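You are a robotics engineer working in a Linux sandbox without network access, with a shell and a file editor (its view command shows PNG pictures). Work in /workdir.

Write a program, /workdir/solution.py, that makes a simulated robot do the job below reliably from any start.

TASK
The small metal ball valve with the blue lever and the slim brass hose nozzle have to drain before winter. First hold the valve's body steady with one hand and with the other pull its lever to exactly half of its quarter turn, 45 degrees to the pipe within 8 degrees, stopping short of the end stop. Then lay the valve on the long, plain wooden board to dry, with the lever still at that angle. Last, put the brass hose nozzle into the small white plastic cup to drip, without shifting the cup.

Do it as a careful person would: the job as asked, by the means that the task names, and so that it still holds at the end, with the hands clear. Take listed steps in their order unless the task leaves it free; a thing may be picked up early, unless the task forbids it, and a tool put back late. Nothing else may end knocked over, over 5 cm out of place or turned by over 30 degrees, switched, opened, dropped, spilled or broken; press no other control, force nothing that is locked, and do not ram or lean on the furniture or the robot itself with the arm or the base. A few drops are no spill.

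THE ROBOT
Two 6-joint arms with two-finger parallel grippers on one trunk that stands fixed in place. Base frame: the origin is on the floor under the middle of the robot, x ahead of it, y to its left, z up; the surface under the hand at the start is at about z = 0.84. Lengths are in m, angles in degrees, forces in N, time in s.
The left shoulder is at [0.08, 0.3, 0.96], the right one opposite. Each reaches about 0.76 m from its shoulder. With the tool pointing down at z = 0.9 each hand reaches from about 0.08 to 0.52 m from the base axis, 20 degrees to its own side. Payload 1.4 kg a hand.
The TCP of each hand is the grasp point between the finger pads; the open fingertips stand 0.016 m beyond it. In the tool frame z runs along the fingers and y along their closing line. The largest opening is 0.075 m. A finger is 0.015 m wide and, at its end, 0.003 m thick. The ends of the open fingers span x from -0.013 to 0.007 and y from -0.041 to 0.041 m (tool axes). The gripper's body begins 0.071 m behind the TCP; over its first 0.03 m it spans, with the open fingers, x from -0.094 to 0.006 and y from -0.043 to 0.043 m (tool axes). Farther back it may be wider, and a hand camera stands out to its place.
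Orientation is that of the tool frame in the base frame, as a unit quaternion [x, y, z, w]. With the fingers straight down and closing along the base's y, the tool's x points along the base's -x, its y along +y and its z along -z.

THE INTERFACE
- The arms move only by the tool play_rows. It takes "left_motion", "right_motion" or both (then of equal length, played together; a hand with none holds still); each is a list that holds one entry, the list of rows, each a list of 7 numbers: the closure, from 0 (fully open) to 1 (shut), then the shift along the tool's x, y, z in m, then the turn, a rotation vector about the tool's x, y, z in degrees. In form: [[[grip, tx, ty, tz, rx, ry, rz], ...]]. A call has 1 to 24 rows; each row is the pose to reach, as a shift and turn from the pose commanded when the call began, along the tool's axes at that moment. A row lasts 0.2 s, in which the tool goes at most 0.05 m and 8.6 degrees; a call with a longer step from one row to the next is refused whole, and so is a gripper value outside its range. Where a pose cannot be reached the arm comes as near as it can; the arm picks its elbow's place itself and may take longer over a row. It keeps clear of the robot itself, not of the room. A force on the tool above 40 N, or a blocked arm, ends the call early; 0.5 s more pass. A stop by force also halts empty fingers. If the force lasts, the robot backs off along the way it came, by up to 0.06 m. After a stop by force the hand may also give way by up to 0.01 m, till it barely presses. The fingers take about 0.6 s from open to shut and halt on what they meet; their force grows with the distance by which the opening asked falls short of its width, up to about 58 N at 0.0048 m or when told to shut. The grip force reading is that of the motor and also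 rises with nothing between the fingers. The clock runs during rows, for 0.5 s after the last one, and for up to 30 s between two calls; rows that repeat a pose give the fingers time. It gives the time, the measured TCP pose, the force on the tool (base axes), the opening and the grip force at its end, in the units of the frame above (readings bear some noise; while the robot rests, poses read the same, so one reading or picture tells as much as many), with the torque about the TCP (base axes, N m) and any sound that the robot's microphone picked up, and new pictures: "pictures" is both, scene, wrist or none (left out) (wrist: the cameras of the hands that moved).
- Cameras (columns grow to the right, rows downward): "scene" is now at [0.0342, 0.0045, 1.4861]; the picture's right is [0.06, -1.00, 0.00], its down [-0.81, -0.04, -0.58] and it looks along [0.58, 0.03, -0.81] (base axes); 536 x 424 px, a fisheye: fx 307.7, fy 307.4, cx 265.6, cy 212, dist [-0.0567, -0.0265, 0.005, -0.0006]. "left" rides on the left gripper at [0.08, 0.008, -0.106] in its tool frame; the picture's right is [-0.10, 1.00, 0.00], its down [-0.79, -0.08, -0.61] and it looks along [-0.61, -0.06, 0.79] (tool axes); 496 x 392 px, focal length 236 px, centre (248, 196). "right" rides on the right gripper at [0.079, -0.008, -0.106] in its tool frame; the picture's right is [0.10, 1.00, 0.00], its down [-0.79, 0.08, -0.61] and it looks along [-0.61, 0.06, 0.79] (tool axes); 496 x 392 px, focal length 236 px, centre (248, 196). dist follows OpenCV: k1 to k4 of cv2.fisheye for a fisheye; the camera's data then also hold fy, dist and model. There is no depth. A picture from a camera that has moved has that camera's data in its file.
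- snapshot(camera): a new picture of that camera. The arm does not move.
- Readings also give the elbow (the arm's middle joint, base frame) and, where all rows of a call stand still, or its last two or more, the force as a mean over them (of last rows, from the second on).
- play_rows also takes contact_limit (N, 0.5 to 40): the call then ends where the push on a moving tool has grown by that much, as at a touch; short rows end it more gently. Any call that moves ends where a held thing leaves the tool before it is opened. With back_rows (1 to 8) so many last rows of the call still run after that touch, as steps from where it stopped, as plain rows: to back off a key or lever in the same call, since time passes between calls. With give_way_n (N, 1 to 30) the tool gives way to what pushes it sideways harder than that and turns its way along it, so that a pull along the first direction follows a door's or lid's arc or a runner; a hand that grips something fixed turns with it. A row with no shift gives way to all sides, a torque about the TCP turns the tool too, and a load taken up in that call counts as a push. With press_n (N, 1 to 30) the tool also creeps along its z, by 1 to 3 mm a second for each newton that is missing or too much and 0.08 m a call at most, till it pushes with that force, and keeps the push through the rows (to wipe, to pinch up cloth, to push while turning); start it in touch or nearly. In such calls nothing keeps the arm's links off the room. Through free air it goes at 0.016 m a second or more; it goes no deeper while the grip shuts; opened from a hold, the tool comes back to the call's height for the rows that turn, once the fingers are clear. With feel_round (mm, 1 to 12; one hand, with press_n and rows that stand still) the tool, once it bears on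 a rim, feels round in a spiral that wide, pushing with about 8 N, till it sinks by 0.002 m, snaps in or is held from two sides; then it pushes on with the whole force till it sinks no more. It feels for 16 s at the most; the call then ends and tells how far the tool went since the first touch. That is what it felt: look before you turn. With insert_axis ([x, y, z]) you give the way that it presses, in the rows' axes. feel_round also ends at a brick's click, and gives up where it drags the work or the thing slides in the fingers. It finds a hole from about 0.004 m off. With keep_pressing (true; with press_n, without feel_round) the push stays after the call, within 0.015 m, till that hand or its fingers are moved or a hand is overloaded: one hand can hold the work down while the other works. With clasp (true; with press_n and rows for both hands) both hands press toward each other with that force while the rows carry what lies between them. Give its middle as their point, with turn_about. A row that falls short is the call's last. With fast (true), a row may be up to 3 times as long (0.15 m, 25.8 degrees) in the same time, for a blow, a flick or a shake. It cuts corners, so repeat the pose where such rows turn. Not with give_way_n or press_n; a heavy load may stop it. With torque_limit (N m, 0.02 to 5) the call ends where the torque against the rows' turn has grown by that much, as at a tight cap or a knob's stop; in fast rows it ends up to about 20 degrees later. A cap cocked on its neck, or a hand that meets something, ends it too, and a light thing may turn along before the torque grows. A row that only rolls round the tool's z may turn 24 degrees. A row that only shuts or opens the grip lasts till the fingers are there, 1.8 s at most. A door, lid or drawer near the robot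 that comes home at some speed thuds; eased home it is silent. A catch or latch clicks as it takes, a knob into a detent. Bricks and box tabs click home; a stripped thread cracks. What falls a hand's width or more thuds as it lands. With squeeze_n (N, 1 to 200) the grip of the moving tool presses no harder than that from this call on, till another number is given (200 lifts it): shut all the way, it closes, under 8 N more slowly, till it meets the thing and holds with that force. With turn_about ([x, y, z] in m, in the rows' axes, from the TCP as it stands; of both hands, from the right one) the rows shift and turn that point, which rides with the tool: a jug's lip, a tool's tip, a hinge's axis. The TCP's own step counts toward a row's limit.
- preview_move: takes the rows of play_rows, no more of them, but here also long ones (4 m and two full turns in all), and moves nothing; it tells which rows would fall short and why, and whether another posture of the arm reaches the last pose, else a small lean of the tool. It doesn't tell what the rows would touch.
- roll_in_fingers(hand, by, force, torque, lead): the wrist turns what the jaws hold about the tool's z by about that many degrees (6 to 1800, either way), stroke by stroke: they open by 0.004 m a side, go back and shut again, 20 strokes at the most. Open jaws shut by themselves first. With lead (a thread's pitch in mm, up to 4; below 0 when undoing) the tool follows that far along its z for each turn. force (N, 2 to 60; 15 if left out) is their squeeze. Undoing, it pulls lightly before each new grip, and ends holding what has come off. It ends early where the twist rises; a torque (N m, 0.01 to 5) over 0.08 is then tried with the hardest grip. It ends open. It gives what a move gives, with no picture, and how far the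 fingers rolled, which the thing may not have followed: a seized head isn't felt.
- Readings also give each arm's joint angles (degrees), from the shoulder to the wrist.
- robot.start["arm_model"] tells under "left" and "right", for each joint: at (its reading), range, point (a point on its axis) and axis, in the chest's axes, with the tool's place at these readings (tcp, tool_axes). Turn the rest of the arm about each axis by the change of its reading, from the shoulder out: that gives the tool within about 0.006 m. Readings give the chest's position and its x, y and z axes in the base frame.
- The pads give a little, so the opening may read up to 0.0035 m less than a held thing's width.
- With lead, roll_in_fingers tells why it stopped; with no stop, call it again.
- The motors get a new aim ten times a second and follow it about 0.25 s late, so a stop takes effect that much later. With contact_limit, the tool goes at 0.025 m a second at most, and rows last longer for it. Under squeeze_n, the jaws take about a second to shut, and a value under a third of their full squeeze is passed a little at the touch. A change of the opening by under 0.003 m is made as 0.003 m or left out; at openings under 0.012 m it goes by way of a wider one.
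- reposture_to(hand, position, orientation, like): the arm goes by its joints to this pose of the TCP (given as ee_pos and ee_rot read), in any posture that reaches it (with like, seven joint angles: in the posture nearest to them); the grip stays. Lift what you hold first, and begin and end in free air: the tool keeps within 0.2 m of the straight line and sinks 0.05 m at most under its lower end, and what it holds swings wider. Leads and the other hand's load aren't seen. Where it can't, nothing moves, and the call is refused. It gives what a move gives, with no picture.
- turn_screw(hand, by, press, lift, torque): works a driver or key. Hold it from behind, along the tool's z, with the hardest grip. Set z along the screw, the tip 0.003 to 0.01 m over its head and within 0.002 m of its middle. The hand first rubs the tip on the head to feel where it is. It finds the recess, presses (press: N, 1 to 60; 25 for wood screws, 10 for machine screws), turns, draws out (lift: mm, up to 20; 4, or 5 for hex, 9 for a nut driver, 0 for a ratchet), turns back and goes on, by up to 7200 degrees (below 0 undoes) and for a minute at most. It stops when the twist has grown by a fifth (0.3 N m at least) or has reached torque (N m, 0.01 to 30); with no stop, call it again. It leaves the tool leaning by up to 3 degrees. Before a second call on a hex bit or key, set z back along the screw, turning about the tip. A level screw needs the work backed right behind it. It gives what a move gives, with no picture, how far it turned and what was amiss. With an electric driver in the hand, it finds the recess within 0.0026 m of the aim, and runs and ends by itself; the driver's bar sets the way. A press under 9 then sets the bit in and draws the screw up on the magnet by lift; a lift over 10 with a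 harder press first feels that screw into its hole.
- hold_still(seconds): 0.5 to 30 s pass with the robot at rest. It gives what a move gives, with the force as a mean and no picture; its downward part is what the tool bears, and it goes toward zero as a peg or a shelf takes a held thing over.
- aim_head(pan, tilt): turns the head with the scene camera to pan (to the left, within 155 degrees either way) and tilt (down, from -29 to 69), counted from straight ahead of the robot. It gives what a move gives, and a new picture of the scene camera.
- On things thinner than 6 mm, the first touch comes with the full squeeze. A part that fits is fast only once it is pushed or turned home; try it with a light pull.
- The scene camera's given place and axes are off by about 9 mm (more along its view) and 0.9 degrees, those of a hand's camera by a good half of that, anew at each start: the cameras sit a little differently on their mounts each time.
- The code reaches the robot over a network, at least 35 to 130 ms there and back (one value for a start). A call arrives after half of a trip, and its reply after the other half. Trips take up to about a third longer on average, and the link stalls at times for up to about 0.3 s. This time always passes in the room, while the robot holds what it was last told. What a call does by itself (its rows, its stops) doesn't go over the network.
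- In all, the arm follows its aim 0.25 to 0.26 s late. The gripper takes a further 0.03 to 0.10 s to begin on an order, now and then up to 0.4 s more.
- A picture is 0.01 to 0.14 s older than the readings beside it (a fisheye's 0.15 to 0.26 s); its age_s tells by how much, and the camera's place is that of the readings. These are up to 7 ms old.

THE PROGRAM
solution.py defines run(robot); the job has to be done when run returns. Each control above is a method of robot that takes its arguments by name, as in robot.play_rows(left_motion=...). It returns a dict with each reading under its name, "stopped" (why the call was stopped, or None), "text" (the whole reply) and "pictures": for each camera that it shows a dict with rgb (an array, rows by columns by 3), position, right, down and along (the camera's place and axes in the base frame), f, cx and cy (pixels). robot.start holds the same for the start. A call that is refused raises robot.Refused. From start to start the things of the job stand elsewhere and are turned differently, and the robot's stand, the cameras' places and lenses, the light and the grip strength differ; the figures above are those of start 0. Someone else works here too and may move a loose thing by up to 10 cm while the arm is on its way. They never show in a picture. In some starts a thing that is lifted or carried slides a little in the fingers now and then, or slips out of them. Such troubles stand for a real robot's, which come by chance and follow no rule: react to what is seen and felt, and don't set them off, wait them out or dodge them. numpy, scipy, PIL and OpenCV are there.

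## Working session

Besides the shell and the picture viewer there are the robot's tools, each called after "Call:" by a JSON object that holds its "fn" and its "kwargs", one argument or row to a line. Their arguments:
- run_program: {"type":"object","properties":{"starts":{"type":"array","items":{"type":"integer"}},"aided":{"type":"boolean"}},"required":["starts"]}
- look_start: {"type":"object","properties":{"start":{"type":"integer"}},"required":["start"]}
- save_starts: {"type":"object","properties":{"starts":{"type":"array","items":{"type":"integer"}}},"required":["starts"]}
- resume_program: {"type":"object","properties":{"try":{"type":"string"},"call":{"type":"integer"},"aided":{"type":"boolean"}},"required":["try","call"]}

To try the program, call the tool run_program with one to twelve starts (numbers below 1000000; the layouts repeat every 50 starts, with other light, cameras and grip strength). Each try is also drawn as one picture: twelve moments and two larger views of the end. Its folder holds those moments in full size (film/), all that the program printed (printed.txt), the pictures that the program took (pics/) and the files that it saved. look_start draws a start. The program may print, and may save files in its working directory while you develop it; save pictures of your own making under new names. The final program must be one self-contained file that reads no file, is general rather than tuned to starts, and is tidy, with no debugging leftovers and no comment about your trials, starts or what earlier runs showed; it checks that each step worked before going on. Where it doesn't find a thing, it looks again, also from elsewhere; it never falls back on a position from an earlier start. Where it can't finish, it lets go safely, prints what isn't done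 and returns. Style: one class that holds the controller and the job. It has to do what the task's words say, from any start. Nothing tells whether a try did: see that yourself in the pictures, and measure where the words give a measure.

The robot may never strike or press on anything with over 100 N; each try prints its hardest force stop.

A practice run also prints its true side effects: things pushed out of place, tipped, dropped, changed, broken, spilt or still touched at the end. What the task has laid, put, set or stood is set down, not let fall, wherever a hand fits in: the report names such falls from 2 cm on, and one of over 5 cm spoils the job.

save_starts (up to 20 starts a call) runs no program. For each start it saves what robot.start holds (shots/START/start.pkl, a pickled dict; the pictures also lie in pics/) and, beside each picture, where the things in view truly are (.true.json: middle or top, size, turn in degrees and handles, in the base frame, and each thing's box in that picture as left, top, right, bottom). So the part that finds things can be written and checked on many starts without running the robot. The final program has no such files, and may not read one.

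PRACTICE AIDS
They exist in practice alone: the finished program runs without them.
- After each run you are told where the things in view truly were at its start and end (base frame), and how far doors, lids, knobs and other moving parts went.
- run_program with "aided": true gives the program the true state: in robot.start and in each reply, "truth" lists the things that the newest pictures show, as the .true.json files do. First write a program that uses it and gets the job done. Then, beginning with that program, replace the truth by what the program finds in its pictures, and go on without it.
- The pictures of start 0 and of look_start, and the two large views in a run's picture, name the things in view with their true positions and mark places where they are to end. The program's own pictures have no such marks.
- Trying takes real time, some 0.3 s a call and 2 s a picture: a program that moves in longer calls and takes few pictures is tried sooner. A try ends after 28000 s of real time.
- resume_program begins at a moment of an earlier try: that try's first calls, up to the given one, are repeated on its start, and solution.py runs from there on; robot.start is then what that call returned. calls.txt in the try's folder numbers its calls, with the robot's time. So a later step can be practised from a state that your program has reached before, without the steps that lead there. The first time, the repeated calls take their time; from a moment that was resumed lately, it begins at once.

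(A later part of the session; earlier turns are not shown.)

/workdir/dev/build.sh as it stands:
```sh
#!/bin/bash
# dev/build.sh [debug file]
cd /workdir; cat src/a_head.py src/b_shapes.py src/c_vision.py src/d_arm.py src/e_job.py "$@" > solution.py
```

Call:
{"fn": "run_program", "kwargs": {
  "starts": [532,533,534,535,536,537,538,539,540,541,542,543]
}}

```text
start 532: the program ran to its end; ended at 190 s after 132 calls; force stops 0; side effects: none; picture: runs/045_start532/film.png
truly, at the start (base frame, m): ball valve middle [0.5, -0.073, 0.862], turned -30.0 degrees; ball valve lever middle [0.513, -0.081, 0.888], turned to 0.0 degrees (shut 90.0, open 0.0); oak shelf board middle [0.443, 0.107, 0.85], turned 78.0 degrees; hose nozzle middle [0.63, 0.086, 0.882], turned -110.0 degrees; mixing cup middle [0.596, 0.014, 0.873], turned -88.0 degrees; chore list middle [0.535, -0.33, 0.84], its own corners [[0.584, -0.256, 0.84], [0.474, -0.265, 0.84], [0.486, -0.405, 0.84], [0.596, -0.395, 0.84]], 100% lying open; trailer hubcap middle [0.44, -0.6, 0.853], turned -90.0 degrees; tin of paste wax middle [0.73, -0.31, 0.853], turned 90.0 degrees; wheel cloth middle [0.677, -0.497, 0.843], its own corners [[0.746, -0.572, 0.844], [0.749, -0.433, 0.843], [0.611, -0.425, 0.845], [0.608, -0.564, 0.843]], 100% lying open; sanding block middle [0.74, -0.15, 0.855], turned 90.0 degrees; waxing brush middle [0.72, 0.019, 0.882], turned 90.0 degrees
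truly, at the end (base frame, m): ball valve middle [0.439, 0.13, 0.882], turned 60.0 degrees; ball valve lever middle [0.453, 0.135, 0.908], turned to 43.5 degrees (shut 90.0, open 0.0); oak shelf board middle [0.443, 0.108, 0.85], turned 78.0 degrees; hose nozzle middle [0.595, 0.011, 0.887], turned -84.0 degrees; mixing cup middle [0.596, 0.014, 0.873], turned -88.0 degrees; chore list middle [0.535, -0.33, 0.84], its own corners [[0.584, -0.256, 0.84], [0.474, -0.265, 0.84], [0.486, -0.405, 0.84], [0.596, -0.395, 0.84]], 100% lying open; trailer hubcap middle [0.44, -0.6, 0.853], turned -90.0 degrees; wheel cloth middle [0.677, -0.497, 0.843], its own corners [[0.746, -0.572, 0.844], [0.749, -0.433, 0.843], [0.611, -0.425, 0.845], [0.608, -0.564, 0.843]], 100% lying open; tin of paste wax middle [0.73, -0.31, 0.853], turned 90.0 degrees
truly, parts that move: ball valve lever turns from 90 (shut) to 0 (open) degrees: 0 at the start, 0 to 43.5 on the way, 43.5 at the end
Done.

start 533: the program ran to its end; ended at 165 s after 111 calls; force stops 0; side effects: none; picture: runs/045_start533/film.png
truly, at the start (base frame, m): ball valve middle [0.531, -0.193, 0.862], turned -91.0 degrees; ball valve lever middle [0.531, -0.208, 0.888], turned to 0.0 degrees (shut 90.0, open 0.0); oak shelf board middle [0.377, -0.029, 0.85], turned 64.0 degrees; hose nozzle middle [0.68, -0.095, 0.882], turned -139.0 degrees; mixing cup middle [0.606, 0.091, 0.873], turned 19.0 degrees; chore list middle [0.485, -0.38, 0.84], its own corners [[0.534, -0.306, 0.84], [0.424, -0.315, 0.84], [0.436, -0.455, 0.84], [0.546, -0.445, 0.84]], 100% lying open; tin of paste wax middle [0.68, -0.36, 0.853], turned 90.0 degrees; sanding block middle [0.69, -0.2, 0.855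], turned 90.0 degrees; wheel cloth middle [0.627, -0.547, 0.843], its own corners [[0.696, -0.622, 0.844], [0.699, -0.483, 0.843], [0.561, -0.475, 0.845], [0.558, -0.614, 0.843]], 100% lying open; trailer hubcap middle [0.39, -0.65, 0.853], turned -90.0 degrees
truly, at the end (base frame, m): ball valve middle [0.389, -0.024, 0.882], turned 68.0 degrees; ball valve lever middle [0.403, -0.018, 0.908], turned to 45.0 degrees (shut 90.0, open 0.0); oak shelf board middle [0.377, -0.029, 0.85], turned 64.0 degrees; hose nozzle middle [0.61, 0.089, 0.887], turned -121.0 degrees; mixing cup middle [0.607, 0.092, 0.873], turned 19.0 degrees; chore list middle [0.485, -0.38, 0.84], its own corners [[0.534, -0.306, 0.84], [0.424, -0.315, 0.84], [0.436, -0.455, 0.84], [0.546, -0.445, 0.84]], 100% lying open; trailer hubcap middle [0.39, -0.65, 0.853], turned -90.0 degrees; tin of paste wax middle [0.68, -0.36, 0.853], turned 90.0 degrees; wheel cloth middle [0.627, -0.547, 0.843], its own corners [[0.696, -0.622, 0.844], [0.699, -0.483, 0.843], [0.561, -0.475, 0.845], [0.558, -0.614, 0.843]], 100% lying open; sanding block middle [0.69, -0.2, 0.855], turned 90.0 degrees
truly, parts that move: ball valve lever turns from 90 (shut) to 0 (open) degrees: 0 at the start, 0 to 45 on the way, 45 at the end; second garage door section turns from -4 (shut) to 100 (open) degrees: 0 at the start, 0 to 0 on the way, 0 at the end
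Done.

start 534: the program ran to its end; ended at 379 s after 232 calls; force stops 0; side effects: none; picture: runs/045_start534/film.png
truly, at the start (base frame, m): ball valve middle [0.547, -0.124, 0.862], turned -179.0 degrees; ball valve lever middle [0.532, -0.124, 0.888], turned to 0.0 degrees (shut 90.0, open 0.0); oak shelf board middle [0.378, 0.049, 0.85], turned -142.0 degrees; hose nozzle middle [0.626, 0.072, 0.882], turned 122.0 degrees; mixing cup middle [0.552, 0.113, 0.873], turned 96.0 degrees; chore list middle [0.485, -0.28, 0.84], its own corners [[0.534, -0.206, 0.84], [0.424, -0.215, 0.84], [0.436, -0.355, 0.84], [0.546, -0.345, 0.84]], 100% lying open; trailer hubcap middle [0.39, -0.55, 0.853], turned -90.0 degrees; wheel cloth middle [0.627, -0.447, 0.843], its own corners [[0.696, -0.522, 0.844], [0.699, -0.383, 0.843], [0.561, -0.375, 0.845], [0.558, -0.514, 0.843]], 100% lying open; tin of paste wax middle [0.68, -0.26, 0.853], turned 90.0 degrees; sanding block middle [0.69, -0.1, 0.855], turned 90.0 degrees; waxing brush middle [0.708, 0.107, 0.882], turned 90.0 degrees; spray bottle middle [0.7, -0.6, 0.975], turned -70.0 degrees; spray bottle trigger middle [0.687, -0.566, 1.065], turned to -0.0 degrees (shut 0.0, open 20.0)
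truly, at the end (base frame, m): ball valve middle [0.396, 0.054, 0.882], turned 40.0 degrees; ball valve lever middle [0.411, 0.053, 0.908], turned to 44.9 degrees (shut 90.0, open 0.0); oak shelf board middle [0.378, 0.049, 0.85], turned -142.0 degrees; hose nozzle middle [0.557, 0.125, 0.887], turned 53.0 degrees; mixing cup middle [0.549, 0.122, 0.873], turned 98.0 degrees; chore list middle [0.485, -0.28, 0.84], its own corners [[0.534, -0.206, 0.84], [0.424, -0.215, 0.84], [0.436, -0.355, 0.84], [0.546, -0.345, 0.84]], 100% lying open; trailer hubcap middle [0.39, -0.55, 0.853], turned -90.0 degrees; wheel cloth middle [0.627, -0.447, 0.843], its own corners [[0.696, -0.522, 0.844], [0.699, -0.383, 0.843], [0.561, -0.375, 0.845], [0.558, -0.514, 0.843]], 100% lying open; tin of paste wax middle [0.68, -0.26, 0.853], turned 90.0 degrees; spray bottle trigger middle [0.687, -0.566, 1.065], turned to -0.0 degrees (shut 0.0, open 20.0)
truly, parts that move: ball valve lever turns from 90 (shut) to 0 (open) degrees: 0 at the start, 0 to 44.9 on the way, 44.9 at the end; spray bottle trigger turns from 0 (shut) to 20 (open) degrees: -0 at the start, -0 to -0 on the way, -0 at the end; second garage door section turns from -4 (shut) to 100 (open) degrees: 0 at the start, 0 to 0 on the way, 0 at the end
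Done.

start 535: the program ran to its end; ended at 271 s after 180 calls; force stops 0; side effects: none; picture: runs/045_start535/film.png
truly, at the start (base frame, m): ball valve middle [0.651, -0.061, 0.862], turned 172.0 degrees; ball valve lever middle [0.636, -0.059, 0.888], turned to 0.0 degrees (shut 90.0, open 0.0); oak shelf board middle [0.409, 0.092, 0.85], turned 122.0 degrees; hose nozzle middle [0.55, 0.155, 0.882], turned 65.0 degrees; mixing cup middle [0.611, 0.233, 0.873], turned -133.0 degrees; chore list middle [0.535, -0.23, 0.84], its own corners [[0.584, -0.156, 0.84], [0.474, -0.165, 0.84], [0.486, -0.305, 0.84], [0.596, -0.295, 0.84]], 100% lying open; trailer hubcap middle [0.44, -0.5, 0.853], turned -90.0 degrees; wheel cloth middle [0.677, -0.397, 0.843], its own corners [[0.746, -0.472, 0.844], [0.749, -0.333, 0.843], [0.611, -0.325, 0.845], [0.608, -0.464, 0.843]], 100% lying open; tin of paste wax middle [0.73, -0.21, 0.853], turned 90.0 degrees; waxing brush middle [0.774, 0.157, 0.882], turned 90.0 degrees; sanding block middle [0.74, -0.05, 0.855], turned 90.0 degrees; spray bottle middle [0.75, -0.55, 0.975], turned -70.0 degrees; spray bottle trigger middle [0.737, -0.516, 1.065], turned to -0.0 degrees (shut 0.0, open 20.0)
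truly, at the end (base frame, m): ball valve middle [0.411, 0.11, 0.882], turned 91.0 degrees; ball valve lever middle [0.422, 0.121, 0.908], turned to 44.0 degrees (shut 90.0, open 0.0); oak shelf board middle [0.409, 0.092, 0.85], turned 122.0 degrees; hose nozzle middle [0.608, 0.236, 0.887], turned 70.0 degrees; mixing cup middle [0.611, 0.233, 0.873], turned -133.0 degrees; trailer hubcap middle [0.44, -0.5, 0.853], turned -90.0 degrees; chore list middle [0.535, -0.23, 0.84], its own corners [[0.584, -0.156, 0.84], [0.474, -0.165, 0.84], [0.486, -0.305, 0.84], [0.596, -0.295, 0.84]], 100% lying open; wheel cloth middle [0.677, -0.397, 0.843], its own corners [[0.746, -0.472, 0.844], [0.749, -0.333, 0.843], [0.611, -0.325, 0.845], [0.608, -0.464, 0.843]], 100% lying open; spray bottle trigger middle [0.737, -0.516, 1.065], turned to -0.0 degrees (shut 0.0, open 20.0)
truly, parts that move: ball valve lever turns from 90 (shut) to 0 (open) degrees: 0 at the start, 0 to 44 on the way, 44 at the end; spray bottle trigger turns from 0 (shut) to 20 (open) degrees: -0 at the start, -0 to -0 on the way, -0 at the end
Done.

start 536: the program ran to its end; ended at 291 s after 170 calls; force stops 0; side effects: none; picture: runs/045_start536/film.png
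truly, at the start (base frame, m): ball valve middle [0.531, -0.087, 0.862], turned 107.0 degrees; ball valve lever middle [0.527, -0.073, 0.888], turned to 0.0 degrees (shut 90.0, open 0.0); oak shelf board middle [0.453, 0.113, 0.85], turned 112.0 degrees; hose nozzle middle [0.617, 0.042, 0.882], turned 6.0 degrees; mixing cup middle [0.656, 0.2, 0.873], turned 88.0 degrees; chore list middle [0.585, -0.28, 0.84], its own corners [[0.634, -0.206, 0.84], [0.524, -0.215, 0.84], [0.536, -0.355, 0.84], [0.646, -0.345, 0.84]], 100% lying open; trailer hubcap middle [0.49, -0.55, 0.853], turned -90.0 degrees; wheel cloth middle [0.727, -0.447, 0.843], its own corners [[0.796, -0.522, 0.844], [0.799, -0.383, 0.843], [0.661, -0.375, 0.845], [0.658, -0.514, 0.843]], 100% lying open; tin of paste wax middle [0.78, -0.26, 0.853], turned 90.0 degrees; sanding block middle [0.79, -0.1, 0.855], turned 90.0 degrees
truly, at the end (base frame, m): ball valve middle [0.457, 0.116, 0.882], turned 93.0 degrees; ball valve lever middle [0.467, 0.127, 0.908], turned to 45.2 degrees (shut 90.0, open 0.0); oak shelf board middle [0.453, 0.113, 0.85], turned 112.0 degrees; hose nozzle middle [0.657, 0.201, 0.886], turned 34.0 degrees; mixing cup middle [0.657, 0.2, 0.873], turned 88.0 degrees; trailer hubcap middle [0.49, -0.55, 0.853], turned -90.0 degrees; chore list middle [0.585, -0.28, 0.84], its own corners [[0.634, -0.206, 0.84], [0.524, -0.215, 0.84], [0.536, -0.355, 0.84], [0.646, -0.345, 0.84]], 100% lying open; wheel cloth middle [0.727, -0.447, 0.843], its own corners [[0.796, -0.522, 0.844], [0.799, -0.383, 0.843], [0.661, -0.375, 0.845], [0.658, -0.514, 0.843]], 100% lying open
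truly, parts that move: ball valve lever turns from 90 (shut) to 0 (open) degrees: 0 at the start, 0 to 45.2 on the way, 45.2 at the end; spray bottle trigger turns from 0 (shut) to 20 (open) degrees: -0 at the start, -0 to -0 on the way, -0 at the end
Done.

start 537: the program ran to its end; ended at 250 s after 163 calls; force stops 0; side effects: none; picture: runs/045_start537/film.png
truly, at the start (base frame, m): ball valve middle [0.578, -0.148, 0.862], turned -160.0 degrees; ball valve lever middle [0.564, -0.153, 0.888], turned to 0.0 degrees (shut 90.0, open 0.0); oak shelf board middle [0.389, 0.03, 0.85], turned -106.0 degrees; hose nozzle middle [0.618, 0.007, 0.882], turned -25.0 degrees; mixing cup middle [0.59, 0.079, 0.873], turned -96.0 degrees; chore list middle [0.535, -0.33, 0.84], its own corners [[0.584, -0.256, 0.84], [0.474, -0.265, 0.84], [0.486, -0.405, 0.84], [0.596, -0.395, 0.84]], 100% lying open; trailer hubcap middle [0.44, -0.6, 0.853], turned -90.0 degrees; tin of paste wax middle [0.73, -0.31, 0.853], turned 90.0 degrees; wheel cloth middle [0.677, -0.497, 0.843], its own corners [[0.746, -0.572, 0.844], [0.749, -0.433, 0.843], [0.611, -0.425, 0.845], [0.608, -0.564, 0.843]], 100% lying open; sanding block middle [0.74, -0.15, 0.855], turned 90.0 degrees
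truly, at the end (base frame, m): ball valve middle [0.388, 0.037, 0.882], turned 75.0 degrees; ball valve lever middle [0.401, 0.044, 0.908], turned to 45.1 degrees (shut 90.0, open 0.0); oak shelf board middle [0.389, 0.03, 0.85], turned -106.0 degrees; hose nozzle middle [0.591, 0.081, 0.887], turned -19.0 degrees; mixing cup middle [0.59, 0.079, 0.873], turned -96.0 degrees; chore list middle [0.535, -0.33, 0.84], its own corners [[0.584, -0.256, 0.84], [0.474, -0.265, 0.84], [0.486, -0.405, 0.84], [0.596, -0.395, 0.84]], 100% lying open; trailer hubcap middle [0.44, -0.6, 0.853], turned -90.0 degrees; wheel cloth middle [0.677, -0.497, 0.843], its own corners [[0.746, -0.572, 0.844], [0.749, -0.433, 0.843], [0.611, -0.425, 0.845], [0.608, -0.564, 0.843]], 100% lying open; tin of paste wax middle [0.73, -0.31, 0.853], turned 90.0 degrees
truly, parts that move: ball valve lever turns from 90 (shut) to 0 (open) degrees: 0 at the start, 0 to 45.1 on the way, 45.1 at the end
Done.

start 538: the program ran to its end; ended at 226 s after 146 calls; force stops 0; side effects: none; picture: runs/045_start538/film.png
truly, at the start (base frame, m): ball valve middle [0.466, -0.137, 0.862], turned -105.0 degrees; ball valve lever middle [0.462, -0.151, 0.888], turned to 0.0 degrees (shut 90.0, open 0.0); oak shelf board middle [0.369, 0.08, 0.85], turned -90.0 degrees; hose nozzle middle [0.514, 0.038, 0.882], turned -139.0 degrees; mixing cup middle [0.511, 0.11, 0.873], turned 172.0 degrees; chore list middle [0.535, -0.28, 0.84], its own corners [[0.584, -0.206, 0.84], [0.474, -0.215, 0.84], [0.486, -0.355, 0.84], [0.596, -0.345, 0.84]], 100% lying open; trailer hubcap middle [0.44, -0.55, 0.853], turned -90.0 degrees; wheel cloth middle [0.677, -0.447, 0.843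], its own corners [[0.746, -0.522, 0.844], [0.749, -0.383, 0.843], [0.611, -0.375, 0.845], [0.608, -0.514, 0.843]], 100% lying open; tin of paste wax middle [0.73, -0.26, 0.853], turned 90.0 degrees; waxing brush middle [0.679, 0.107, 0.882], turned 90.0 degrees; sanding block middle [0.74, -0.1, 0.855], turned 90.0 degrees
truly, at the end (base frame, m): ball valve middle [0.37, 0.083, 0.882], turned 93.0 degrees; ball valve lever middle [0.38, 0.094, 0.908], turned to 44.9 degrees (shut 90.0, open 0.0); oak shelf board middle [0.369, 0.08, 0.85], turned -90.0 degrees; hose nozzle middle [0.514, 0.108, 0.887], turned -170.0 degrees; mixing cup middle [0.511, 0.11, 0.873], turned 172.0 degrees; trailer hubcap middle [0.44, -0.55, 0.853], turned -90.0 degrees; chore list middle [0.535, -0.28, 0.84], its own corners [[0.584, -0.206, 0.84], [0.474, -0.215, 0.84], [0.486, -0.355, 0.84], [0.596, -0.345, 0.84]], 100% lying open; wheel cloth middle [0.677, -0.447, 0.843], its own corners [[0.746, -0.522, 0.844], [0.749, -0.383, 0.843], [0.611, -0.375, 0.845], [0.608, -0.514, 0.843]], 100% lying open; tin of paste wax middle [0.73, -0.26, 0.853], turned 90.0 degrees
truly, parts that move: ball valve lever turns from 90 (shut) to 0 (open) degrees: 0 at the start, 0 to 44.9 on the way, 44.9 at the end; spray bottle trigger turns from 0 (shut) to 20 (open) degrees: -0 at the start, -0 to -0 on the way, -0 at the end
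Done.

start 539: the program ran to its end; ended at 383 s after 218 calls; force stops 0; side effects: none; picture: runs/045_start539/film.png
truly, at the start (base frame, m): ball valve middle [0.575, -0.036, 0.862], turned 55.0 degrees; ball valve lever middle [0.583, -0.024, 0.888], turned to 0.0 degrees (shut 90.0, open 0.0); oak shelf board middle [0.442, 0.031, 0.85], turned -88.0 degrees; hose nozzle middle [0.541, 0.054, 0.882], turned -88.0 degrees; mixing cup middle [0.555, 0.255, 0.873], turned -62.0 degrees; chore list middle [0.585, -0.23, 0.84], its own corners [[0.634, -0.156, 0.84], [0.524, -0.165, 0.84], [0.536, -0.305, 0.84], [0.646, -0.295, 0.84]], 100% lying open; trailer hubcap middle [0.49, -0.5, 0.853], turned -90.0 degrees; wheel cloth middle [0.727, -0.397, 0.843], its own corners [[0.796, -0.472, 0.844], [0.799, -0.333, 0.843], [0.661, -0.325, 0.845], [0.658, -0.464, 0.843]], 100% lying open; tin of paste wax middle [0.78, -0.21, 0.853], turned 90.0 degrees; waxing brush middle [0.77, 0.102, 0.882], turned 90.0 degrees
truly, at the end (base frame, m): ball valve middle [0.447, 0.032, 0.882], turned 95.0 degrees; ball valve lever middle [0.457, 0.044, 0.908], turned to 44.6 degrees (shut 90.0, open 0.0); oak shelf board middle [0.442, 0.031, 0.85], turned -88.0 degrees; hose nozzle middle [0.559, 0.259, 0.887], turned -63.0 degrees; mixing cup middle [0.556, 0.254, 0.873], turned -62.0 degrees; trailer hubcap middle [0.49, -0.5, 0.853], turned -90.0 degrees; chore list middle [0.585, -0.23, 0.84], its own corners [[0.634, -0.156, 0.84], [0.524, -0.165, 0.84], [0.536, -0.305, 0.84], [0.646, -0.295, 0.84]], 100% lying open; wheel cloth middle [0.727, -0.397, 0.843], its own corners [[0.796, -0.472, 0.844], [0.799, -0.333, 0.843], [0.661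, -0.325, 0.845], [0.658, -0.464, 0.843]], 100% lying open
truly, parts that move: ball valve lever turns from 90 (shut) to 0 (open) degrees: 0 at the start, 0 to 44.6 on the way, 44.6 at the end
Done.

start 540: the program ran to its end; ended at 332 s after 212 calls; force stops 0; side effects: none; picture: runs/045_start540/film.png
truly, at the start (base frame, m): ball valve middle [0.54, -0.118, 0.862], turned -122.0 degrees; ball valve lever middle [0.532, -0.131, 0.888], turned to 0.0 degrees (shut 90.0, open 0.0); oak shelf board middle [0.493, 0.09, 0.85], turned -77.0 degrees; hose nozzle middle [0.712, -0.109, 0.882], turned -165.0 degrees; mixing cup middle [0.673, 0.141, 0.873], turned -25.0 degrees; chore list middle [0.585, -0.33, 0.84], its own corners [[0.634, -0.256, 0.84], [0.524, -0.265, 0.84], [0.536, -0.405, 0.84], [0.646, -0.395, 0.84]], 100% lying open; tin of paste wax middle [0.78, -0.31, 0.853], turned 90.0 degrees; wheel cloth middle [0.727, -0.497, 0.843], its own corners [[0.796, -0.572, 0.844], [0.799, -0.433, 0.843], [0.661, -0.425, 0.845], [0.658, -0.564, 0.843]], 100% lying open; sanding block middle [0.79, -0.15, 0.855], turned 90.0 degrees
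truly, at the end (base frame, m): ball valve middle [0.523, 0.073, 0.882], turned 57.0 degrees; ball valve lever middle [0.537, 0.077, 0.908], turned to 44.1 degrees (shut 90.0, open 0.0); oak shelf board middle [0.493, 0.09, 0.85], turned -77.0 degrees; hose nozzle middle [0.676, 0.143, 0.887], turned 156.0 degrees; mixing cup middle [0.675, 0.141, 0.873], turned -25.0 degrees; chore list middle [0.585, -0.33, 0.84], its own corners [[0.634, -0.256, 0.84], [0.524, -0.265, 0.84], [0.536, -0.405, 0.84], [0.646, -0.395, 0.84]], 100% lying open; trailer hubcap middle [0.49, -0.6, 0.853], turned -90.0 degrees
truly, parts that move: ball valve lever turns from 90 (shut) to 0 (open) degrees: 0 at the start, 0 to 44.1 on the way, 44.1 at the end; spray bottle trigger turns from 0 (shut) to 20 (open) degrees: -0 at the start, -0 to -0 on the way, -0 at the end
Done.

start 541: the program ran to its end; ended at 256 s after 167 calls; force stops 0; side effects: none; picture: runs/045_start541/film.png
truly, at the start (base frame, m): ball valve middle [0.532, -0.14, 0.862], turned -147.0 degrees; ball valve lever middle [0.519, -0.148, 0.888], turned to 0.0 degrees (shut 90.0, open 0.0); oak shelf board middle [0.46, 0.05, 0.85], turned -90.0 degrees; hose nozzle middle [0.615, 0.016, 0.882], turned 145.0 degrees; mixing cup middle [0.665, 0.105, 0.873], turned -40.0 degrees; chore list middle [0.585, -0.33, 0.84], its own corners [[0.634, -0.256, 0.84], [0.524, -0.265, 0.84], [0.536, -0.405, 0.84], [0.646, -0.395, 0.84]], 100% lying open; trailer hubcap middle [0.49, -0.6, 0.853], turned -90.0 degrees; tin of paste wax middle [0.78, -0.31, 0.853], turned 90.0 degrees; sanding block middle [0.79, -0.15, 0.855], turned 90.0 degrees; waxing brush middle [0.77, 0.077, 0.882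], turned 90.0 degrees
truly, at the end (base frame, m): ball valve middle [0.456, 0.066, 0.882], turned 83.0 degrees; ball valve lever middle [0.469, 0.074, 0.908], turned to 49.6 degrees (shut 90.0, open 0.0); oak shelf board middle [0.46, 0.05, 0.85], turned -90.0 degrees; hose nozzle middle [0.663, 0.107, 0.887], turned 160.0 degrees; mixing cup middle [0.665, 0.105, 0.873], turned -40.0 degrees; chore list middle [0.585, -0.33, 0.84], its own corners [[0.634, -0.256, 0.84], [0.524, -0.265, 0.84], [0.536, -0.405, 0.84], [0.646, -0.395, 0.84]], 100% lying open; trailer hubcap middle [0.49, -0.6, 0.853], turned -90.0 degrees
truly, parts that move: ball valve lever turns from 90 (shut) to 0 (open) degrees: 0 at the start, 0 to 49.6 on the way, 49.6 at the end
Done.

start 542: the program ran to its end; ended at 712 s after 374 calls; force stops 1, the hardest at 40 N; side effects: none; picture: runs/045_start542/film.png
truly, at the start (base frame, m): ball valve middle [0.58, -0.068, 0.862], turned -87.0 degrees; ball valve lever middle [0.581, -0.083, 0.888], turned to 0.0 degrees (shut 90.0, open 0.0); oak shelf board middle [0.392, 0.008, 0.85], turned 74.0 degrees; hose nozzle middle [0.661, -0.002, 0.882], turned 158.0 degrees; mixing cup middle [0.582, 0.045, 0.873], turned -55.0 degrees; chore list middle [0.485, -0.28, 0.84], its own corners [[0.534, -0.206, 0.84], [0.424, -0.215, 0.84], [0.436, -0.355, 0.84], [0.546, -0.345, 0.84]], 100% lying open; trailer hubcap middle [0.39, -0.55, 0.853], turned -90.0 degrees; wheel cloth middle [0.627, -0.447, 0.843], its own corners [[0.696, -0.522, 0.844], [0.699, -0.383, 0.843], [0.561, -0.375, 0.845], [0.558, -0.514, 0.843]], 100% lying open; tin of paste wax middle [0.68, -0.26, 0.853], turned 90.0 degrees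; sanding block middle [0.69, -0.1, 0.855], turned 90.0 degrees; waxing brush middle [0.751, 0.107, 0.882], turned 90.0 degrees; spray bottle middle [0.7, -0.6, 0.975], turned -70.0 degrees; spray bottle trigger middle [0.687, -0.566, 1.065], turned to -0.0 degrees (shut 0.0, open 20.0)
truly, at the end (base frame, m): ball valve middle [0.393, 0.026, 0.882], turned 72.0 degrees; ball valve lever middle [0.406, 0.033, 0.908], turned to 45.9 degrees (shut 90.0, open 0.0); oak shelf board middle [0.384, 0.015, 0.85], turned 73.0 degrees; hose nozzle middle [0.603, 0.062, 0.886], turned 148.0 degrees; mixing cup middle [0.605, 0.061, 0.873], turned -33.0 degrees; chore list middle [0.485, -0.28, 0.84], its own corners [[0.534, -0.206, 0.84], [0.424, -0.215, 0.84], [0.436, -0.355, 0.84], [0.546, -0.345, 0.84]], 100% lying open; trailer hubcap middle [0.39, -0.55, 0.853], turned -90.0 degrees; wheel cloth middle [0.627, -0.447, 0.843], its own corners [[0.696, -0.522, 0.844], [0.699, -0.383, 0.843], [0.561, -0.375, 0.845], [0.558, -0.514, 0.843]], 100% lying open; tin of paste wax middle [0.68, -0.26, 0.853], turned 90.0 degrees; spray bottle trigger middle [0.687, -0.566, 1.065], turned to -0.0 degrees (shut 0.0, open 20.0); spray bottle middle [0.7, -0.6, 0.975], turned -70.0 degrees
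truly, parts that move: ball valve lever turns from 90 (shut) to 0 (open) degrees: 0 at the start, 0 to 45.9 on the way, 45.9 at the end; spray bottle trigger turns from 0 (shut) to 20 (open) degrees: -0 at the start, -0 to -0 on the way, -0 at the end; second garage door section turns from -4 (shut) to 100 (open) degrees: 0 at the start, 0 to 0 on the way, 0 at the end
Done.

start 543: the program ran to its end; ended at 246 s after 156 calls; force stops 0; side effects: none; picture: runs/045_start543/film.png
truly, at the start (base frame, m): ball valve middle [0.559, -0.123, 0.862], turned -154.0 degrees; ball valve lever middle [0.546, -0.13, 0.888], turned to 0.0 degrees (shut 90.0, open 0.0); oak shelf board middle [0.436, -0.008, 0.85], turned -83.0 degrees; hose nozzle middle [0.626, -0.012, 0.882], turned -145.0 degrees; mixing cup middle [0.654, 0.144, 0.873], turned -79.0 degrees; chore list middle [0.585, -0.28, 0.84], its own corners [[0.634, -0.206, 0.84], [0.524, -0.215, 0.84], [0.536, -0.355, 0.84], [0.646, -0.345, 0.84]], 100% lying open; trailer hubcap middle [0.49, -0.55, 0.853], turned -90.0 degrees; wheel cloth middle [0.727, -0.447, 0.843], its own corners [[0.796, -0.522, 0.844], [0.799, -0.383, 0.843], [0.661, -0.375, 0.845], [0.658, -0.514, 0.843]], 100% lying open; tin of paste wax middle [0.78, -0.26, 0.853], turned 90.0 degrees; waxing brush middle [0.79, 0.107, 0.882], turned 90.0 degrees; sanding block middle [0.79, -0.1, 0.855], turned 90.0 degrees
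truly, at the end (base frame, m): ball valve middle [0.44, -0.014, 0.882], turned 97.0 degrees; ball valve lever middle [0.449, -0.002, 0.908], turned to 44.8 degrees (shut 90.0, open 0.0); oak shelf board middle [0.436, -0.008, 0.85], turned -83.0 degrees; hose nozzle middle [0.654, 0.147, 0.887], turned -123.0 degrees; mixing cup middle [0.654, 0.145, 0.873], turned -80.0 degrees; trailer hubcap middle [0.49, -0.55, 0.853], turned -90.0 degrees; chore list middle [0.585, -0.28, 0.84], its own corners [[0.634, -0.206, 0.84], [0.524, -0.215, 0.84], [0.536, -0.355, 0.84], [0.646, -0.345, 0.84]], 100% lying open; wheel cloth middle [0.727, -0.447, 0.843], its own corners [[0.796, -0.522, 0.844], [0.799, -0.383, 0.843], [0.661, -0.375, 0.845], [0.658, -0.514, 0.843]], 100% lying open
truly, parts that move: ball valve lever turns from 90 (shut) to 0 (open) degrees: 0 at the start, 0 to 44.8 on the way, 44.8 at the end; spray bottle trigger turns from 0 (shut) to 20 (open) degrees: -0 at the start, -0 to -0 on the way, -0 at the end
Done.
```

View /workdir/runs/045_start542/film.png

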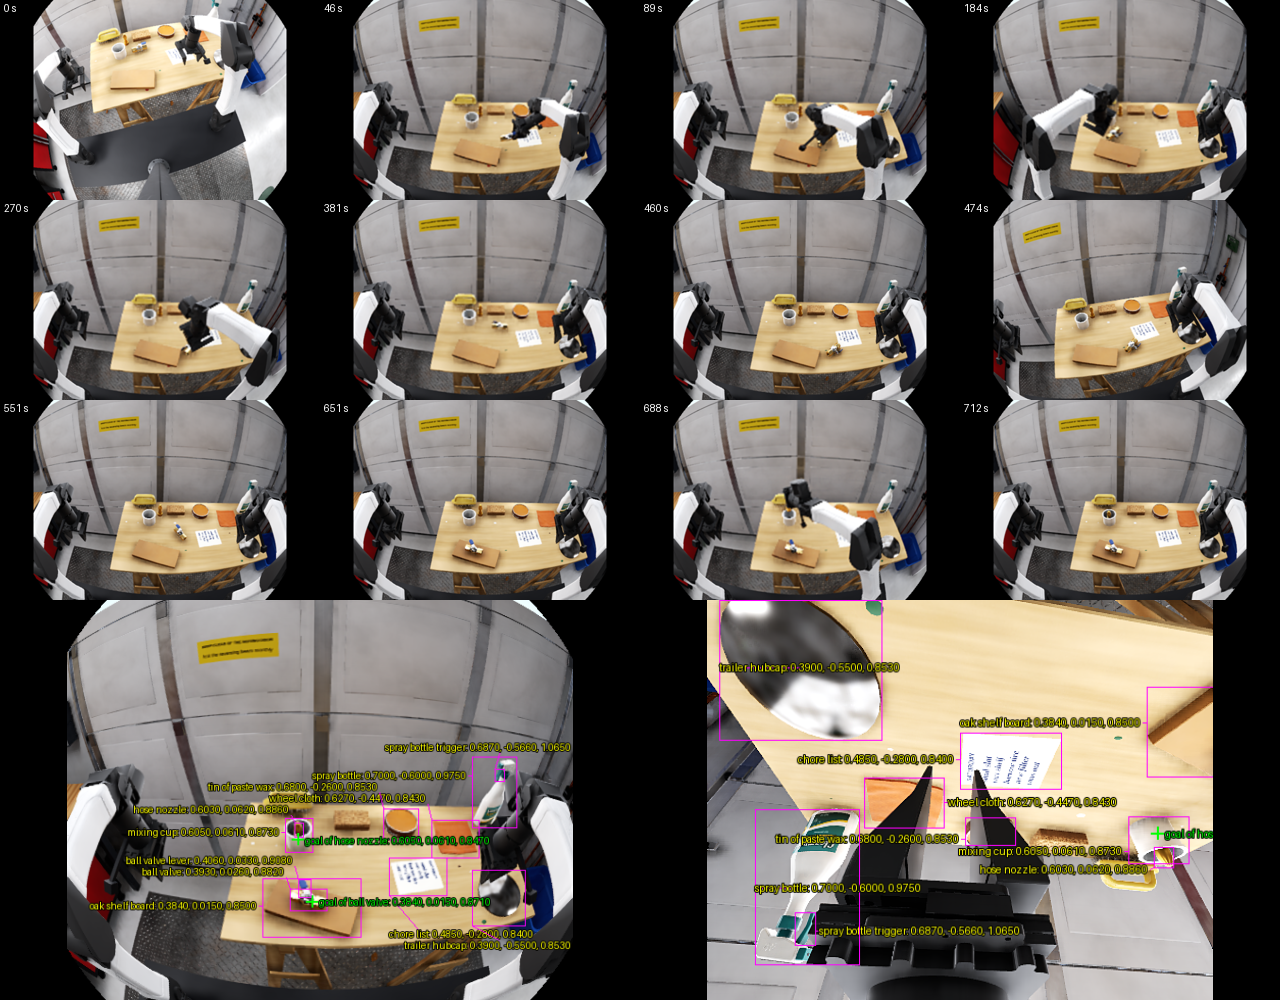

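```bash
cd /workdir && ls runs/045_start542 && cut -c1-160 runs/045_start542/calls.txt | sed -n 1,12p; grep -n -i "stop" runs/045_start542/calls.txt | cut -c1-250; cat dev/dbg.py
```

```text
calls.txt
film
film.png
pics
printed.txt
solution.py
1 2.2 s play_rows
2 2.3 s snapshot
3 3.9 s play_rows
4 4.0 s snapshot
5 6.7 s play_rows
6 9.0 s play_rows
7 9.1 s snapshot
8 10.6 s play_rows
9 10.7 s snapshot
10 13.4 s play_rows
11 14.9 s aim_head
12 15.0 s snapshot


# ======== development logging ========
import pickle, time, traceback
_STACK = []; _LOG = open('log.txt', 'w'); _REC = []; _depth = [0]; _JOB = []
def _p(*a): print('  ' * _depth[0] + ' '.join(map(str, a)), file=_LOG, flush=True)
def _s(x):
    if isinstance(x, np.ndarray) and x.shape == (4, 4):
        return '[%d %d %d|%d %d %d]' % (*np.round(x[:3, 3] * 1000), *np.round(Rotation.from_matrix(x[:3, :3]).as_euler('ZYX', degrees=True)))
    if isinstance(x, np.ndarray): return str(np.round(x, 3).tolist()) if x.size < 8 else 'arr'
    if isinstance(x, dict): return '{}'
    if isinstance(x, SimpleNamespace): return '<%s %s c%.2f o%d %s %s>' % (x.name, x.hand, x.cost, x.opening * 1000, 'D' if x.direct else '-', _s(x.pose))
    if isinstance(x, (tuple, list)): return '(' + ' '.join(map(_s, x)) + ')'
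    if isinstance(x, float): return '%.3f' % x
    return str(x)
def _wrap(name, quiet=False):
    f = getattr(Job, name, None)
    if f is None: return
    def g(self, *a, **k):
        _JOB[:] = [self]
        if not quiet: _p('>', name, *map(_s, a), 't=%.0f' % self.reading['t'], '#%d' % _N[0]); _depth[0] += 1
        _STACK.append(name)
        try: r = f(self, *a, **k)
        except Exception as e:
            if not getattr(e, '_told', 0): _p('! %s: %r' % ('/'.join(_STACK), e)); e._told = 1
            raise
        finally:
            _STACK.pop()
            if not quiet: _depth[0] -= 1
        if name in ('settle', 'travel'):
            _p(name, a[0][0], _s(a[1]), 'miss', np.round((self.pose(a[0]) - a[1])[:3, 3] * 1000).astype(int).tolist(), 'clear %d' % (1000 * self.clearance(a[0], self.pose(a[0]), self.width(a[0]))), '#%d' % _N[0], 'F', np.round(self.reading[a[0] + '_wrist_force']).astype(int).tolist())
        elif name == 'grip': _p('grip', a[0][0], self.width(a[0]), self.reading[a[0] + '_gripper_force'])
        elif name == 'calibrate': _p('mount', *[np.round(m * 1000, 1) for m in self.mount_error.values()])
        elif name == 'check_hold': _p('hold', _s(inv(self.load.hold)), self.width(self.load.hand))
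        elif name == 'read_lever': _p('lever', self.lever)
        elif name == 'survey': _p(*[n + _s(t) for n, t in self.things.items()])
        elif name == 'relocate': _p('head_error', _s(self.head_error), _s(self.things[a[0]]))
        elif name == 'choose_grasp':
            if not _busy[0]: _p(name, _s(r))
        elif r is not None: _p('=', name, _s(r))
        return r
    setattr(Job, name, g)
_busy = [0]; _N = [0]
def _mute(name):
    f = getattr(Job, name, None)
    if f is None: return
    def g(self, *a, **k):
        _busy[0] += 1
        try: return f(self, *a, **k)
        finally: _busy[0] -= 1
    setattr(Job, name, g)
for _n in 'choose_spot choose_rest choose_nudge'.split(): _mute(_n)
for _n in 'survey inspect pick take nudge set_down lower set_lever pull_lever lay_valve drain_valve drain_nozzle stand_nozzle present_valve recover confirm_cup nozzle_in_cup reposture'.split(): _wrap(_n)
for _n in 'calibrate relocate find find_cup settle travel grip check_hold read_lever choose_grasp choose_spot choose_rest choose_posture choose_nudge'.split(): _wrap(_n, True)
_search = search
def search(picture, model, poses, *a, **k):
    score, pose = _search(picture, model, poses, *a, **k)
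    _REC.append(dict(pic={k: v for k, v in picture.items() if k not in ('lab', 'slopes', 'colour', 'free', 'tints', 'brass')}, free=picture['free'].astype(bool), name=model['name'],
                     lever=_JOB[0].lever if _JOB else 0, where=list(_STACK), poses=poses if len(poses) < 40 else None, args=a, pose=pose, score=score, truth=_TRUTH[0]))
    mid = model['middle']; near = min(poses, key=lambda T: norm(apply(T, mid) - apply(pose, mid)) + norm(T[:3, :3] - pose[:3, :3]) / 20)
    _p('fit%d' % (len(_REC) - 1), model['name'], '%.2f' % score, _s(pose), 'd', np.round((apply(pose, mid) - apply(poses[len(poses) // 2] if len(poses) < 40 else near, mid)) * 1000).astype(int).tolist())
    return score, pose
class _Robot:
    def __init__(self, robot): self._r = robot; self.start = robot.start; self.Refused = robot.Refused; self._seen = {}
    def __getattr__(self, name):
        def call(**k):
            r = getattr(self._r, name)(**k); _N[0] += 1
            for l in r['text'].split('\n'):
                if 'short' in l or 'sound' in l.lower() or 'heard' in l: _p('~', l[:150])
            if r.get('stopped'): _p('~ STOP', r['stopped'])
            if name == 'play_rows' and _depth[0] and _TRACE[0]:
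                h = 'left' if 'left_motion' in k else 'right'; _p('.', np.round(np.array(r[h + '_ee_pos']) * 1000, 1).tolist())
            if name == 'snapshot': _TRUTH[0] = r.get('truth')
            for t in r.get('truth', []):
                n = t['name']
                if n in ('ball valve', 'ball valve lever', 'hose nozzle', 'mixing cup', 'oak shelf board'):
                    v = t['now'] if 'now' in t else (t['centre'], t['yaw'], t['tilt'])
                    if self._seen.get(n) != v: _p('   TRUE', n, v); self._seen[n] = v
            return r
        return call
_TRACE = [0]; _TRUTH = [None]
_lower = Job.lower
def _lower2(self, *a, **k):
    _TRACE[0] = 1
    try: return _lower(self, *a, **k)
    finally: _TRACE[0] = 0
Job.lower = _lower2
_run = run
def run(robot):
    try: _run(_Robot(robot))
    except Exception: _p(traceback.format_exc()[-700:]); print(traceback.format_exc()[-300:])
    finally: pickle.dump(_REC, open('rec.pkl', 'wb'))
```

```bash
cd /workdir && cp solution.py dev/clean_v8.py && dev/build.sh dev/dbg.py && echo built
```

```text
built
```

Call:
{"fn": "run_program", "kwargs": {
  "starts": [542,534,540,541],
  "aided": true
}}

```text
start 542: the program ran to its end; ended at 227 s after 142 calls; force stops 0; side effects: none; picture: runs/046_start542/film.png
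truly, at the start (base frame, m): ball valve middle [0.58, -0.068, 0.862], turned -87.0 degrees; ball valve lever middle [0.581, -0.083, 0.888], turned to 0.0 degrees (shut 90.0, open 0.0); oak shelf board middle [0.392, 0.008, 0.85], turned 74.0 degrees; hose nozzle middle [0.661, -0.002, 0.882], turned 158.0 degrees; mixing cup middle [0.582, 0.045, 0.873], turned -55.0 degrees; chore list middle [0.485, -0.28, 0.84], its own corners [[0.534, -0.206, 0.84], [0.424, -0.215, 0.84], [0.436, -0.355, 0.84], [0.546, -0.345, 0.84]], 100% lying open; trailer hubcap middle [0.39, -0.55, 0.853], turned -90.0 degrees; wheel cloth middle [0.627, -0.447, 0.843], its own corners [[0.696, -0.522, 0.844], [0.699, -0.383, 0.843], [0.561, -0.375, 0.845], [0.558, -0.514, 0.843]], 100% lying open; tin of paste wax middle [0.68, -0.26, 0.853], turned 90.0 degrees; sanding block middle [0.69, -0.1, 0.855], turned 90.0 degrees; waxing brush middle [0.751, 0.107, 0.882], turned 90.0 degrees; spray bottle middle [0.7, -0.6, 0.975], turned -70.0 degrees; spray bottle trigger middle [0.687, -0.566, 1.065], turned to -0.0 degrees (shut 0.0, open 20.0)
truly, at the end (base frame, m): ball valve middle [0.404, 0.014, 0.882], turned 76.0 degrees; ball valve lever middle [0.417, 0.021, 0.908], turned to 44.7 degrees (shut 90.0, open 0.0); oak shelf board middle [0.392, 0.008, 0.85], turned 74.0 degrees; hose nozzle middle [0.579, 0.039, 0.887], turned 139.0 degrees; mixing cup middle [0.582, 0.045, 0.873], turned -55.0 degrees; chore list middle [0.485, -0.28, 0.84], its own corners [[0.534, -0.206, 0.84], [0.424, -0.215, 0.84], [0.436, -0.355, 0.84], [0.546, -0.345, 0.84]], 100% lying open; trailer hubcap middle [0.39, -0.55, 0.853], turned -90.0 degrees; wheel cloth middle [0.627, -0.447, 0.843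], its own corners [[0.696, -0.522, 0.844], [0.699, -0.383, 0.843], [0.561, -0.375, 0.845], [0.558, -0.514, 0.843]], 100% lying open; tin of paste wax middle [0.68, -0.26, 0.853], turned 90.0 degrees; spray bottle trigger middle [0.687, -0.566, 1.065], turned to -0.0 degrees (shut 0.0, open 20.0)
truly, parts that move: ball valve lever turns from 90 (shut) to 0 (open) degrees: 0 at the start, 0 to 44.7 on the way, 44.7 at the end; spray bottle trigger turns from 0 (shut) to 20 (open) degrees: -0 at the start, -0 to -0 on the way, -0 at the end; second garage door section turns from -4 (shut) to 100 (open) degrees: 0 at the start, 0 to 0 on the way, 0 at the end
Done.

start 534: the program ran to its end; ended at 280 s after 174 calls; force stops 0; side effects: none; picture: runs/046_start534/film.png
truly, at the start (base frame, m): ball valve middle [0.547, -0.124, 0.862], turned -179.0 degrees; ball valve lever middle [0.532, -0.124, 0.888], turned to 0.0 degrees (shut 90.0, open 0.0); oak shelf board middle [0.378, 0.049, 0.85], turned -142.0 degrees; hose nozzle middle [0.626, 0.072, 0.882], turned 122.0 degrees; mixing cup middle [0.552, 0.113, 0.873], turned 96.0 degrees; chore list middle [0.485, -0.28, 0.84], its own corners [[0.534, -0.206, 0.84], [0.424, -0.215, 0.84], [0.436, -0.355, 0.84], [0.546, -0.345, 0.84]], 100% lying open; trailer hubcap middle [0.39, -0.55, 0.853], turned -90.0 degrees; wheel cloth middle [0.627, -0.447, 0.843], its own corners [[0.696, -0.522, 0.844], [0.699, -0.383, 0.843], [0.561, -0.375, 0.845], [0.558, -0.514, 0.843]], 100% lying open; tin of paste wax middle [0.68, -0.26, 0.853], turned 90.0 degrees; sanding block middle [0.69, -0.1, 0.855], turned 90.0 degrees; waxing brush middle [0.708, 0.107, 0.882], turned 90.0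 degrees; spray bottle middle [0.7, -0.6, 0.975], turned -70.0 degrees; spray bottle trigger middle [0.687, -0.566, 1.065], turned to -0.0 degrees (shut 0.0, open 20.0)
truly, at the end (base frame, m): ball valve middle [0.393, 0.054, 0.882], turned 36.0 degrees; ball valve lever middle [0.408, 0.052, 0.908], turned to 44.8 degrees (shut 90.0, open 0.0); oak shelf board middle [0.378, 0.049, 0.85], turned -142.0 degrees; hose nozzle middle [0.557, 0.117, 0.887], turned 45.0 degrees; mixing cup middle [0.551, 0.113, 0.873], turned 96.0 degrees; chore list middle [0.485, -0.28, 0.84], its own corners [[0.534, -0.206, 0.84], [0.424, -0.215, 0.84], [0.436, -0.355, 0.84], [0.546, -0.345, 0.84]], 100% lying open; trailer hubcap middle [0.39, -0.55, 0.853], turned -90.0 degrees; wheel cloth middle [0.627, -0.447, 0.843], its own corners [[0.696, -0.522, 0.844], [0.699, -0.383, 0.843], [0.561, -0.375, 0.845], [0.558, -0.514, 0.843]], 100% lying open; tin of paste wax middle [0.68, -0.26, 0.853], turned 90.0 degrees; spray bottle trigger middle [0.687, -0.566, 1.065], turned to -0.0 degrees (shut 0.0, open 20.0)
truly, parts that move: ball valve lever turns from 90 (shut) to 0 (open) degrees: 0 at the start, 0 to 44.8 on the way, 44.8 at the end; spray bottle trigger turns from 0 (shut) to 20 (open) degrees: -0 at the start, -0 to -0 on the way, -0 at the end; second garage door section turns from -4 (shut) to 100 (open) degrees: 0 at the start, 0 to 0 on the way, 0 at the end
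Done.

start 540: the program ran to its end; ended at 283 s after 185 calls; force stops 0; side effects: none; picture: runs/046_start540/film.png
truly, at the start (base frame, m): ball valve middle [0.54, -0.118, 0.862], turned -122.0 degrees; ball valve lever middle [0.532, -0.131, 0.888], turned to 0.0 degrees (shut 90.0, open 0.0); oak shelf board middle [0.493, 0.09, 0.85], turned -77.0 degrees; hose nozzle middle [0.712, -0.109, 0.882], turned -165.0 degrees; mixing cup middle [0.673, 0.141, 0.873], turned -25.0 degrees; chore list middle [0.585, -0.33, 0.84], its own corners [[0.634, -0.256, 0.84], [0.524, -0.265, 0.84], [0.536, -0.405, 0.84], [0.646, -0.395, 0.84]], 100% lying open; tin of paste wax middle [0.78, -0.31, 0.853], turned 90.0 degrees; wheel cloth middle [0.727, -0.497, 0.843], its own corners [[0.796, -0.572, 0.844], [0.799, -0.433, 0.843], [0.661, -0.425, 0.845], [0.658, -0.564, 0.843]], 100% lying open; sanding block middle [0.79, -0.15, 0.855], turned 90.0 degrees
truly, at the end (base frame, m): ball valve middle [0.52, 0.043, 0.882], turned 45.0 degrees; ball valve lever middle [0.535, 0.043, 0.908], turned to 44.4 degrees (shut 90.0, open 0.0); oak shelf board middle [0.493, 0.09, 0.85], turned -77.0 degrees; hose nozzle middle [0.666, 0.154, 0.887], turned 139.0 degrees; mixing cup middle [0.673, 0.144, 0.873], turned -26.0 degrees; chore list middle [0.585, -0.33, 0.84], its own corners [[0.634, -0.256, 0.84], [0.524, -0.265, 0.84], [0.536, -0.405, 0.84], [0.646, -0.395, 0.84]], 100% lying open; trailer hubcap middle [0.49, -0.6, 0.853], turned -90.0 degrees
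truly, parts that move: ball valve lever turns from 90 (shut) to 0 (open) degrees: 0 at the start, 0 to 44.4 on the way, 44.4 at the end
Done.

start 541: the program ran to its end; ended at 224 s after 142 calls; force stops 0; side effects: none; picture: runs/046_start541/film.png
truly, at the start (base frame, m): ball valve middle [0.532, -0.14, 0.862], turned -147.0 degrees; ball valve lever middle [0.519, -0.148, 0.888], turned to 0.0 degrees (shut 90.0, open 0.0); oak shelf board middle [0.46, 0.05, 0.85], turned -90.0 degrees; hose nozzle middle [0.615, 0.016, 0.882], turned 145.0 degrees; mixing cup middle [0.665, 0.105, 0.873], turned -40.0 degrees; chore list middle [0.585, -0.33, 0.84], its own corners [[0.634, -0.256, 0.84], [0.524, -0.265, 0.84], [0.536, -0.405, 0.84], [0.646, -0.395, 0.84]], 100% lying open; trailer hubcap middle [0.49, -0.6, 0.853], turned -90.0 degrees; tin of paste wax middle [0.78, -0.31, 0.853], turned 90.0 degrees; sanding block middle [0.79, -0.15, 0.855], turned 90.0 degrees; waxing brush middle [0.77, 0.077, 0.882], turned 90.0 degrees
truly, at the end (base frame, m): ball valve middle [0.459, 0.069, 0.882], turned 81.0 degrees; ball valve lever middle [0.471, 0.078, 0.908], turned to 42.5 degrees (shut 90.0, open 0.0); oak shelf board middle [0.46, 0.05, 0.85], turned -90.0 degrees; hose nozzle middle [0.662, 0.105, 0.887], turned 165.0 degrees; mixing cup middle [0.665, 0.105, 0.873], turned -40.0 degrees; chore list middle [0.585, -0.33, 0.84], its own corners [[0.634, -0.256, 0.84], [0.524, -0.265, 0.84], [0.536, -0.405, 0.84], [0.646, -0.395, 0.84]], 100% lying open; trailer hubcap middle [0.49, -0.6, 0.853], turned -90.0 degrees
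truly, parts that move: ball valve lever turns from 90 (shut) to 0 (open) degrees: 0 at the start, 0 to 42.5 on the way, 42.5 at the end
Done.
```

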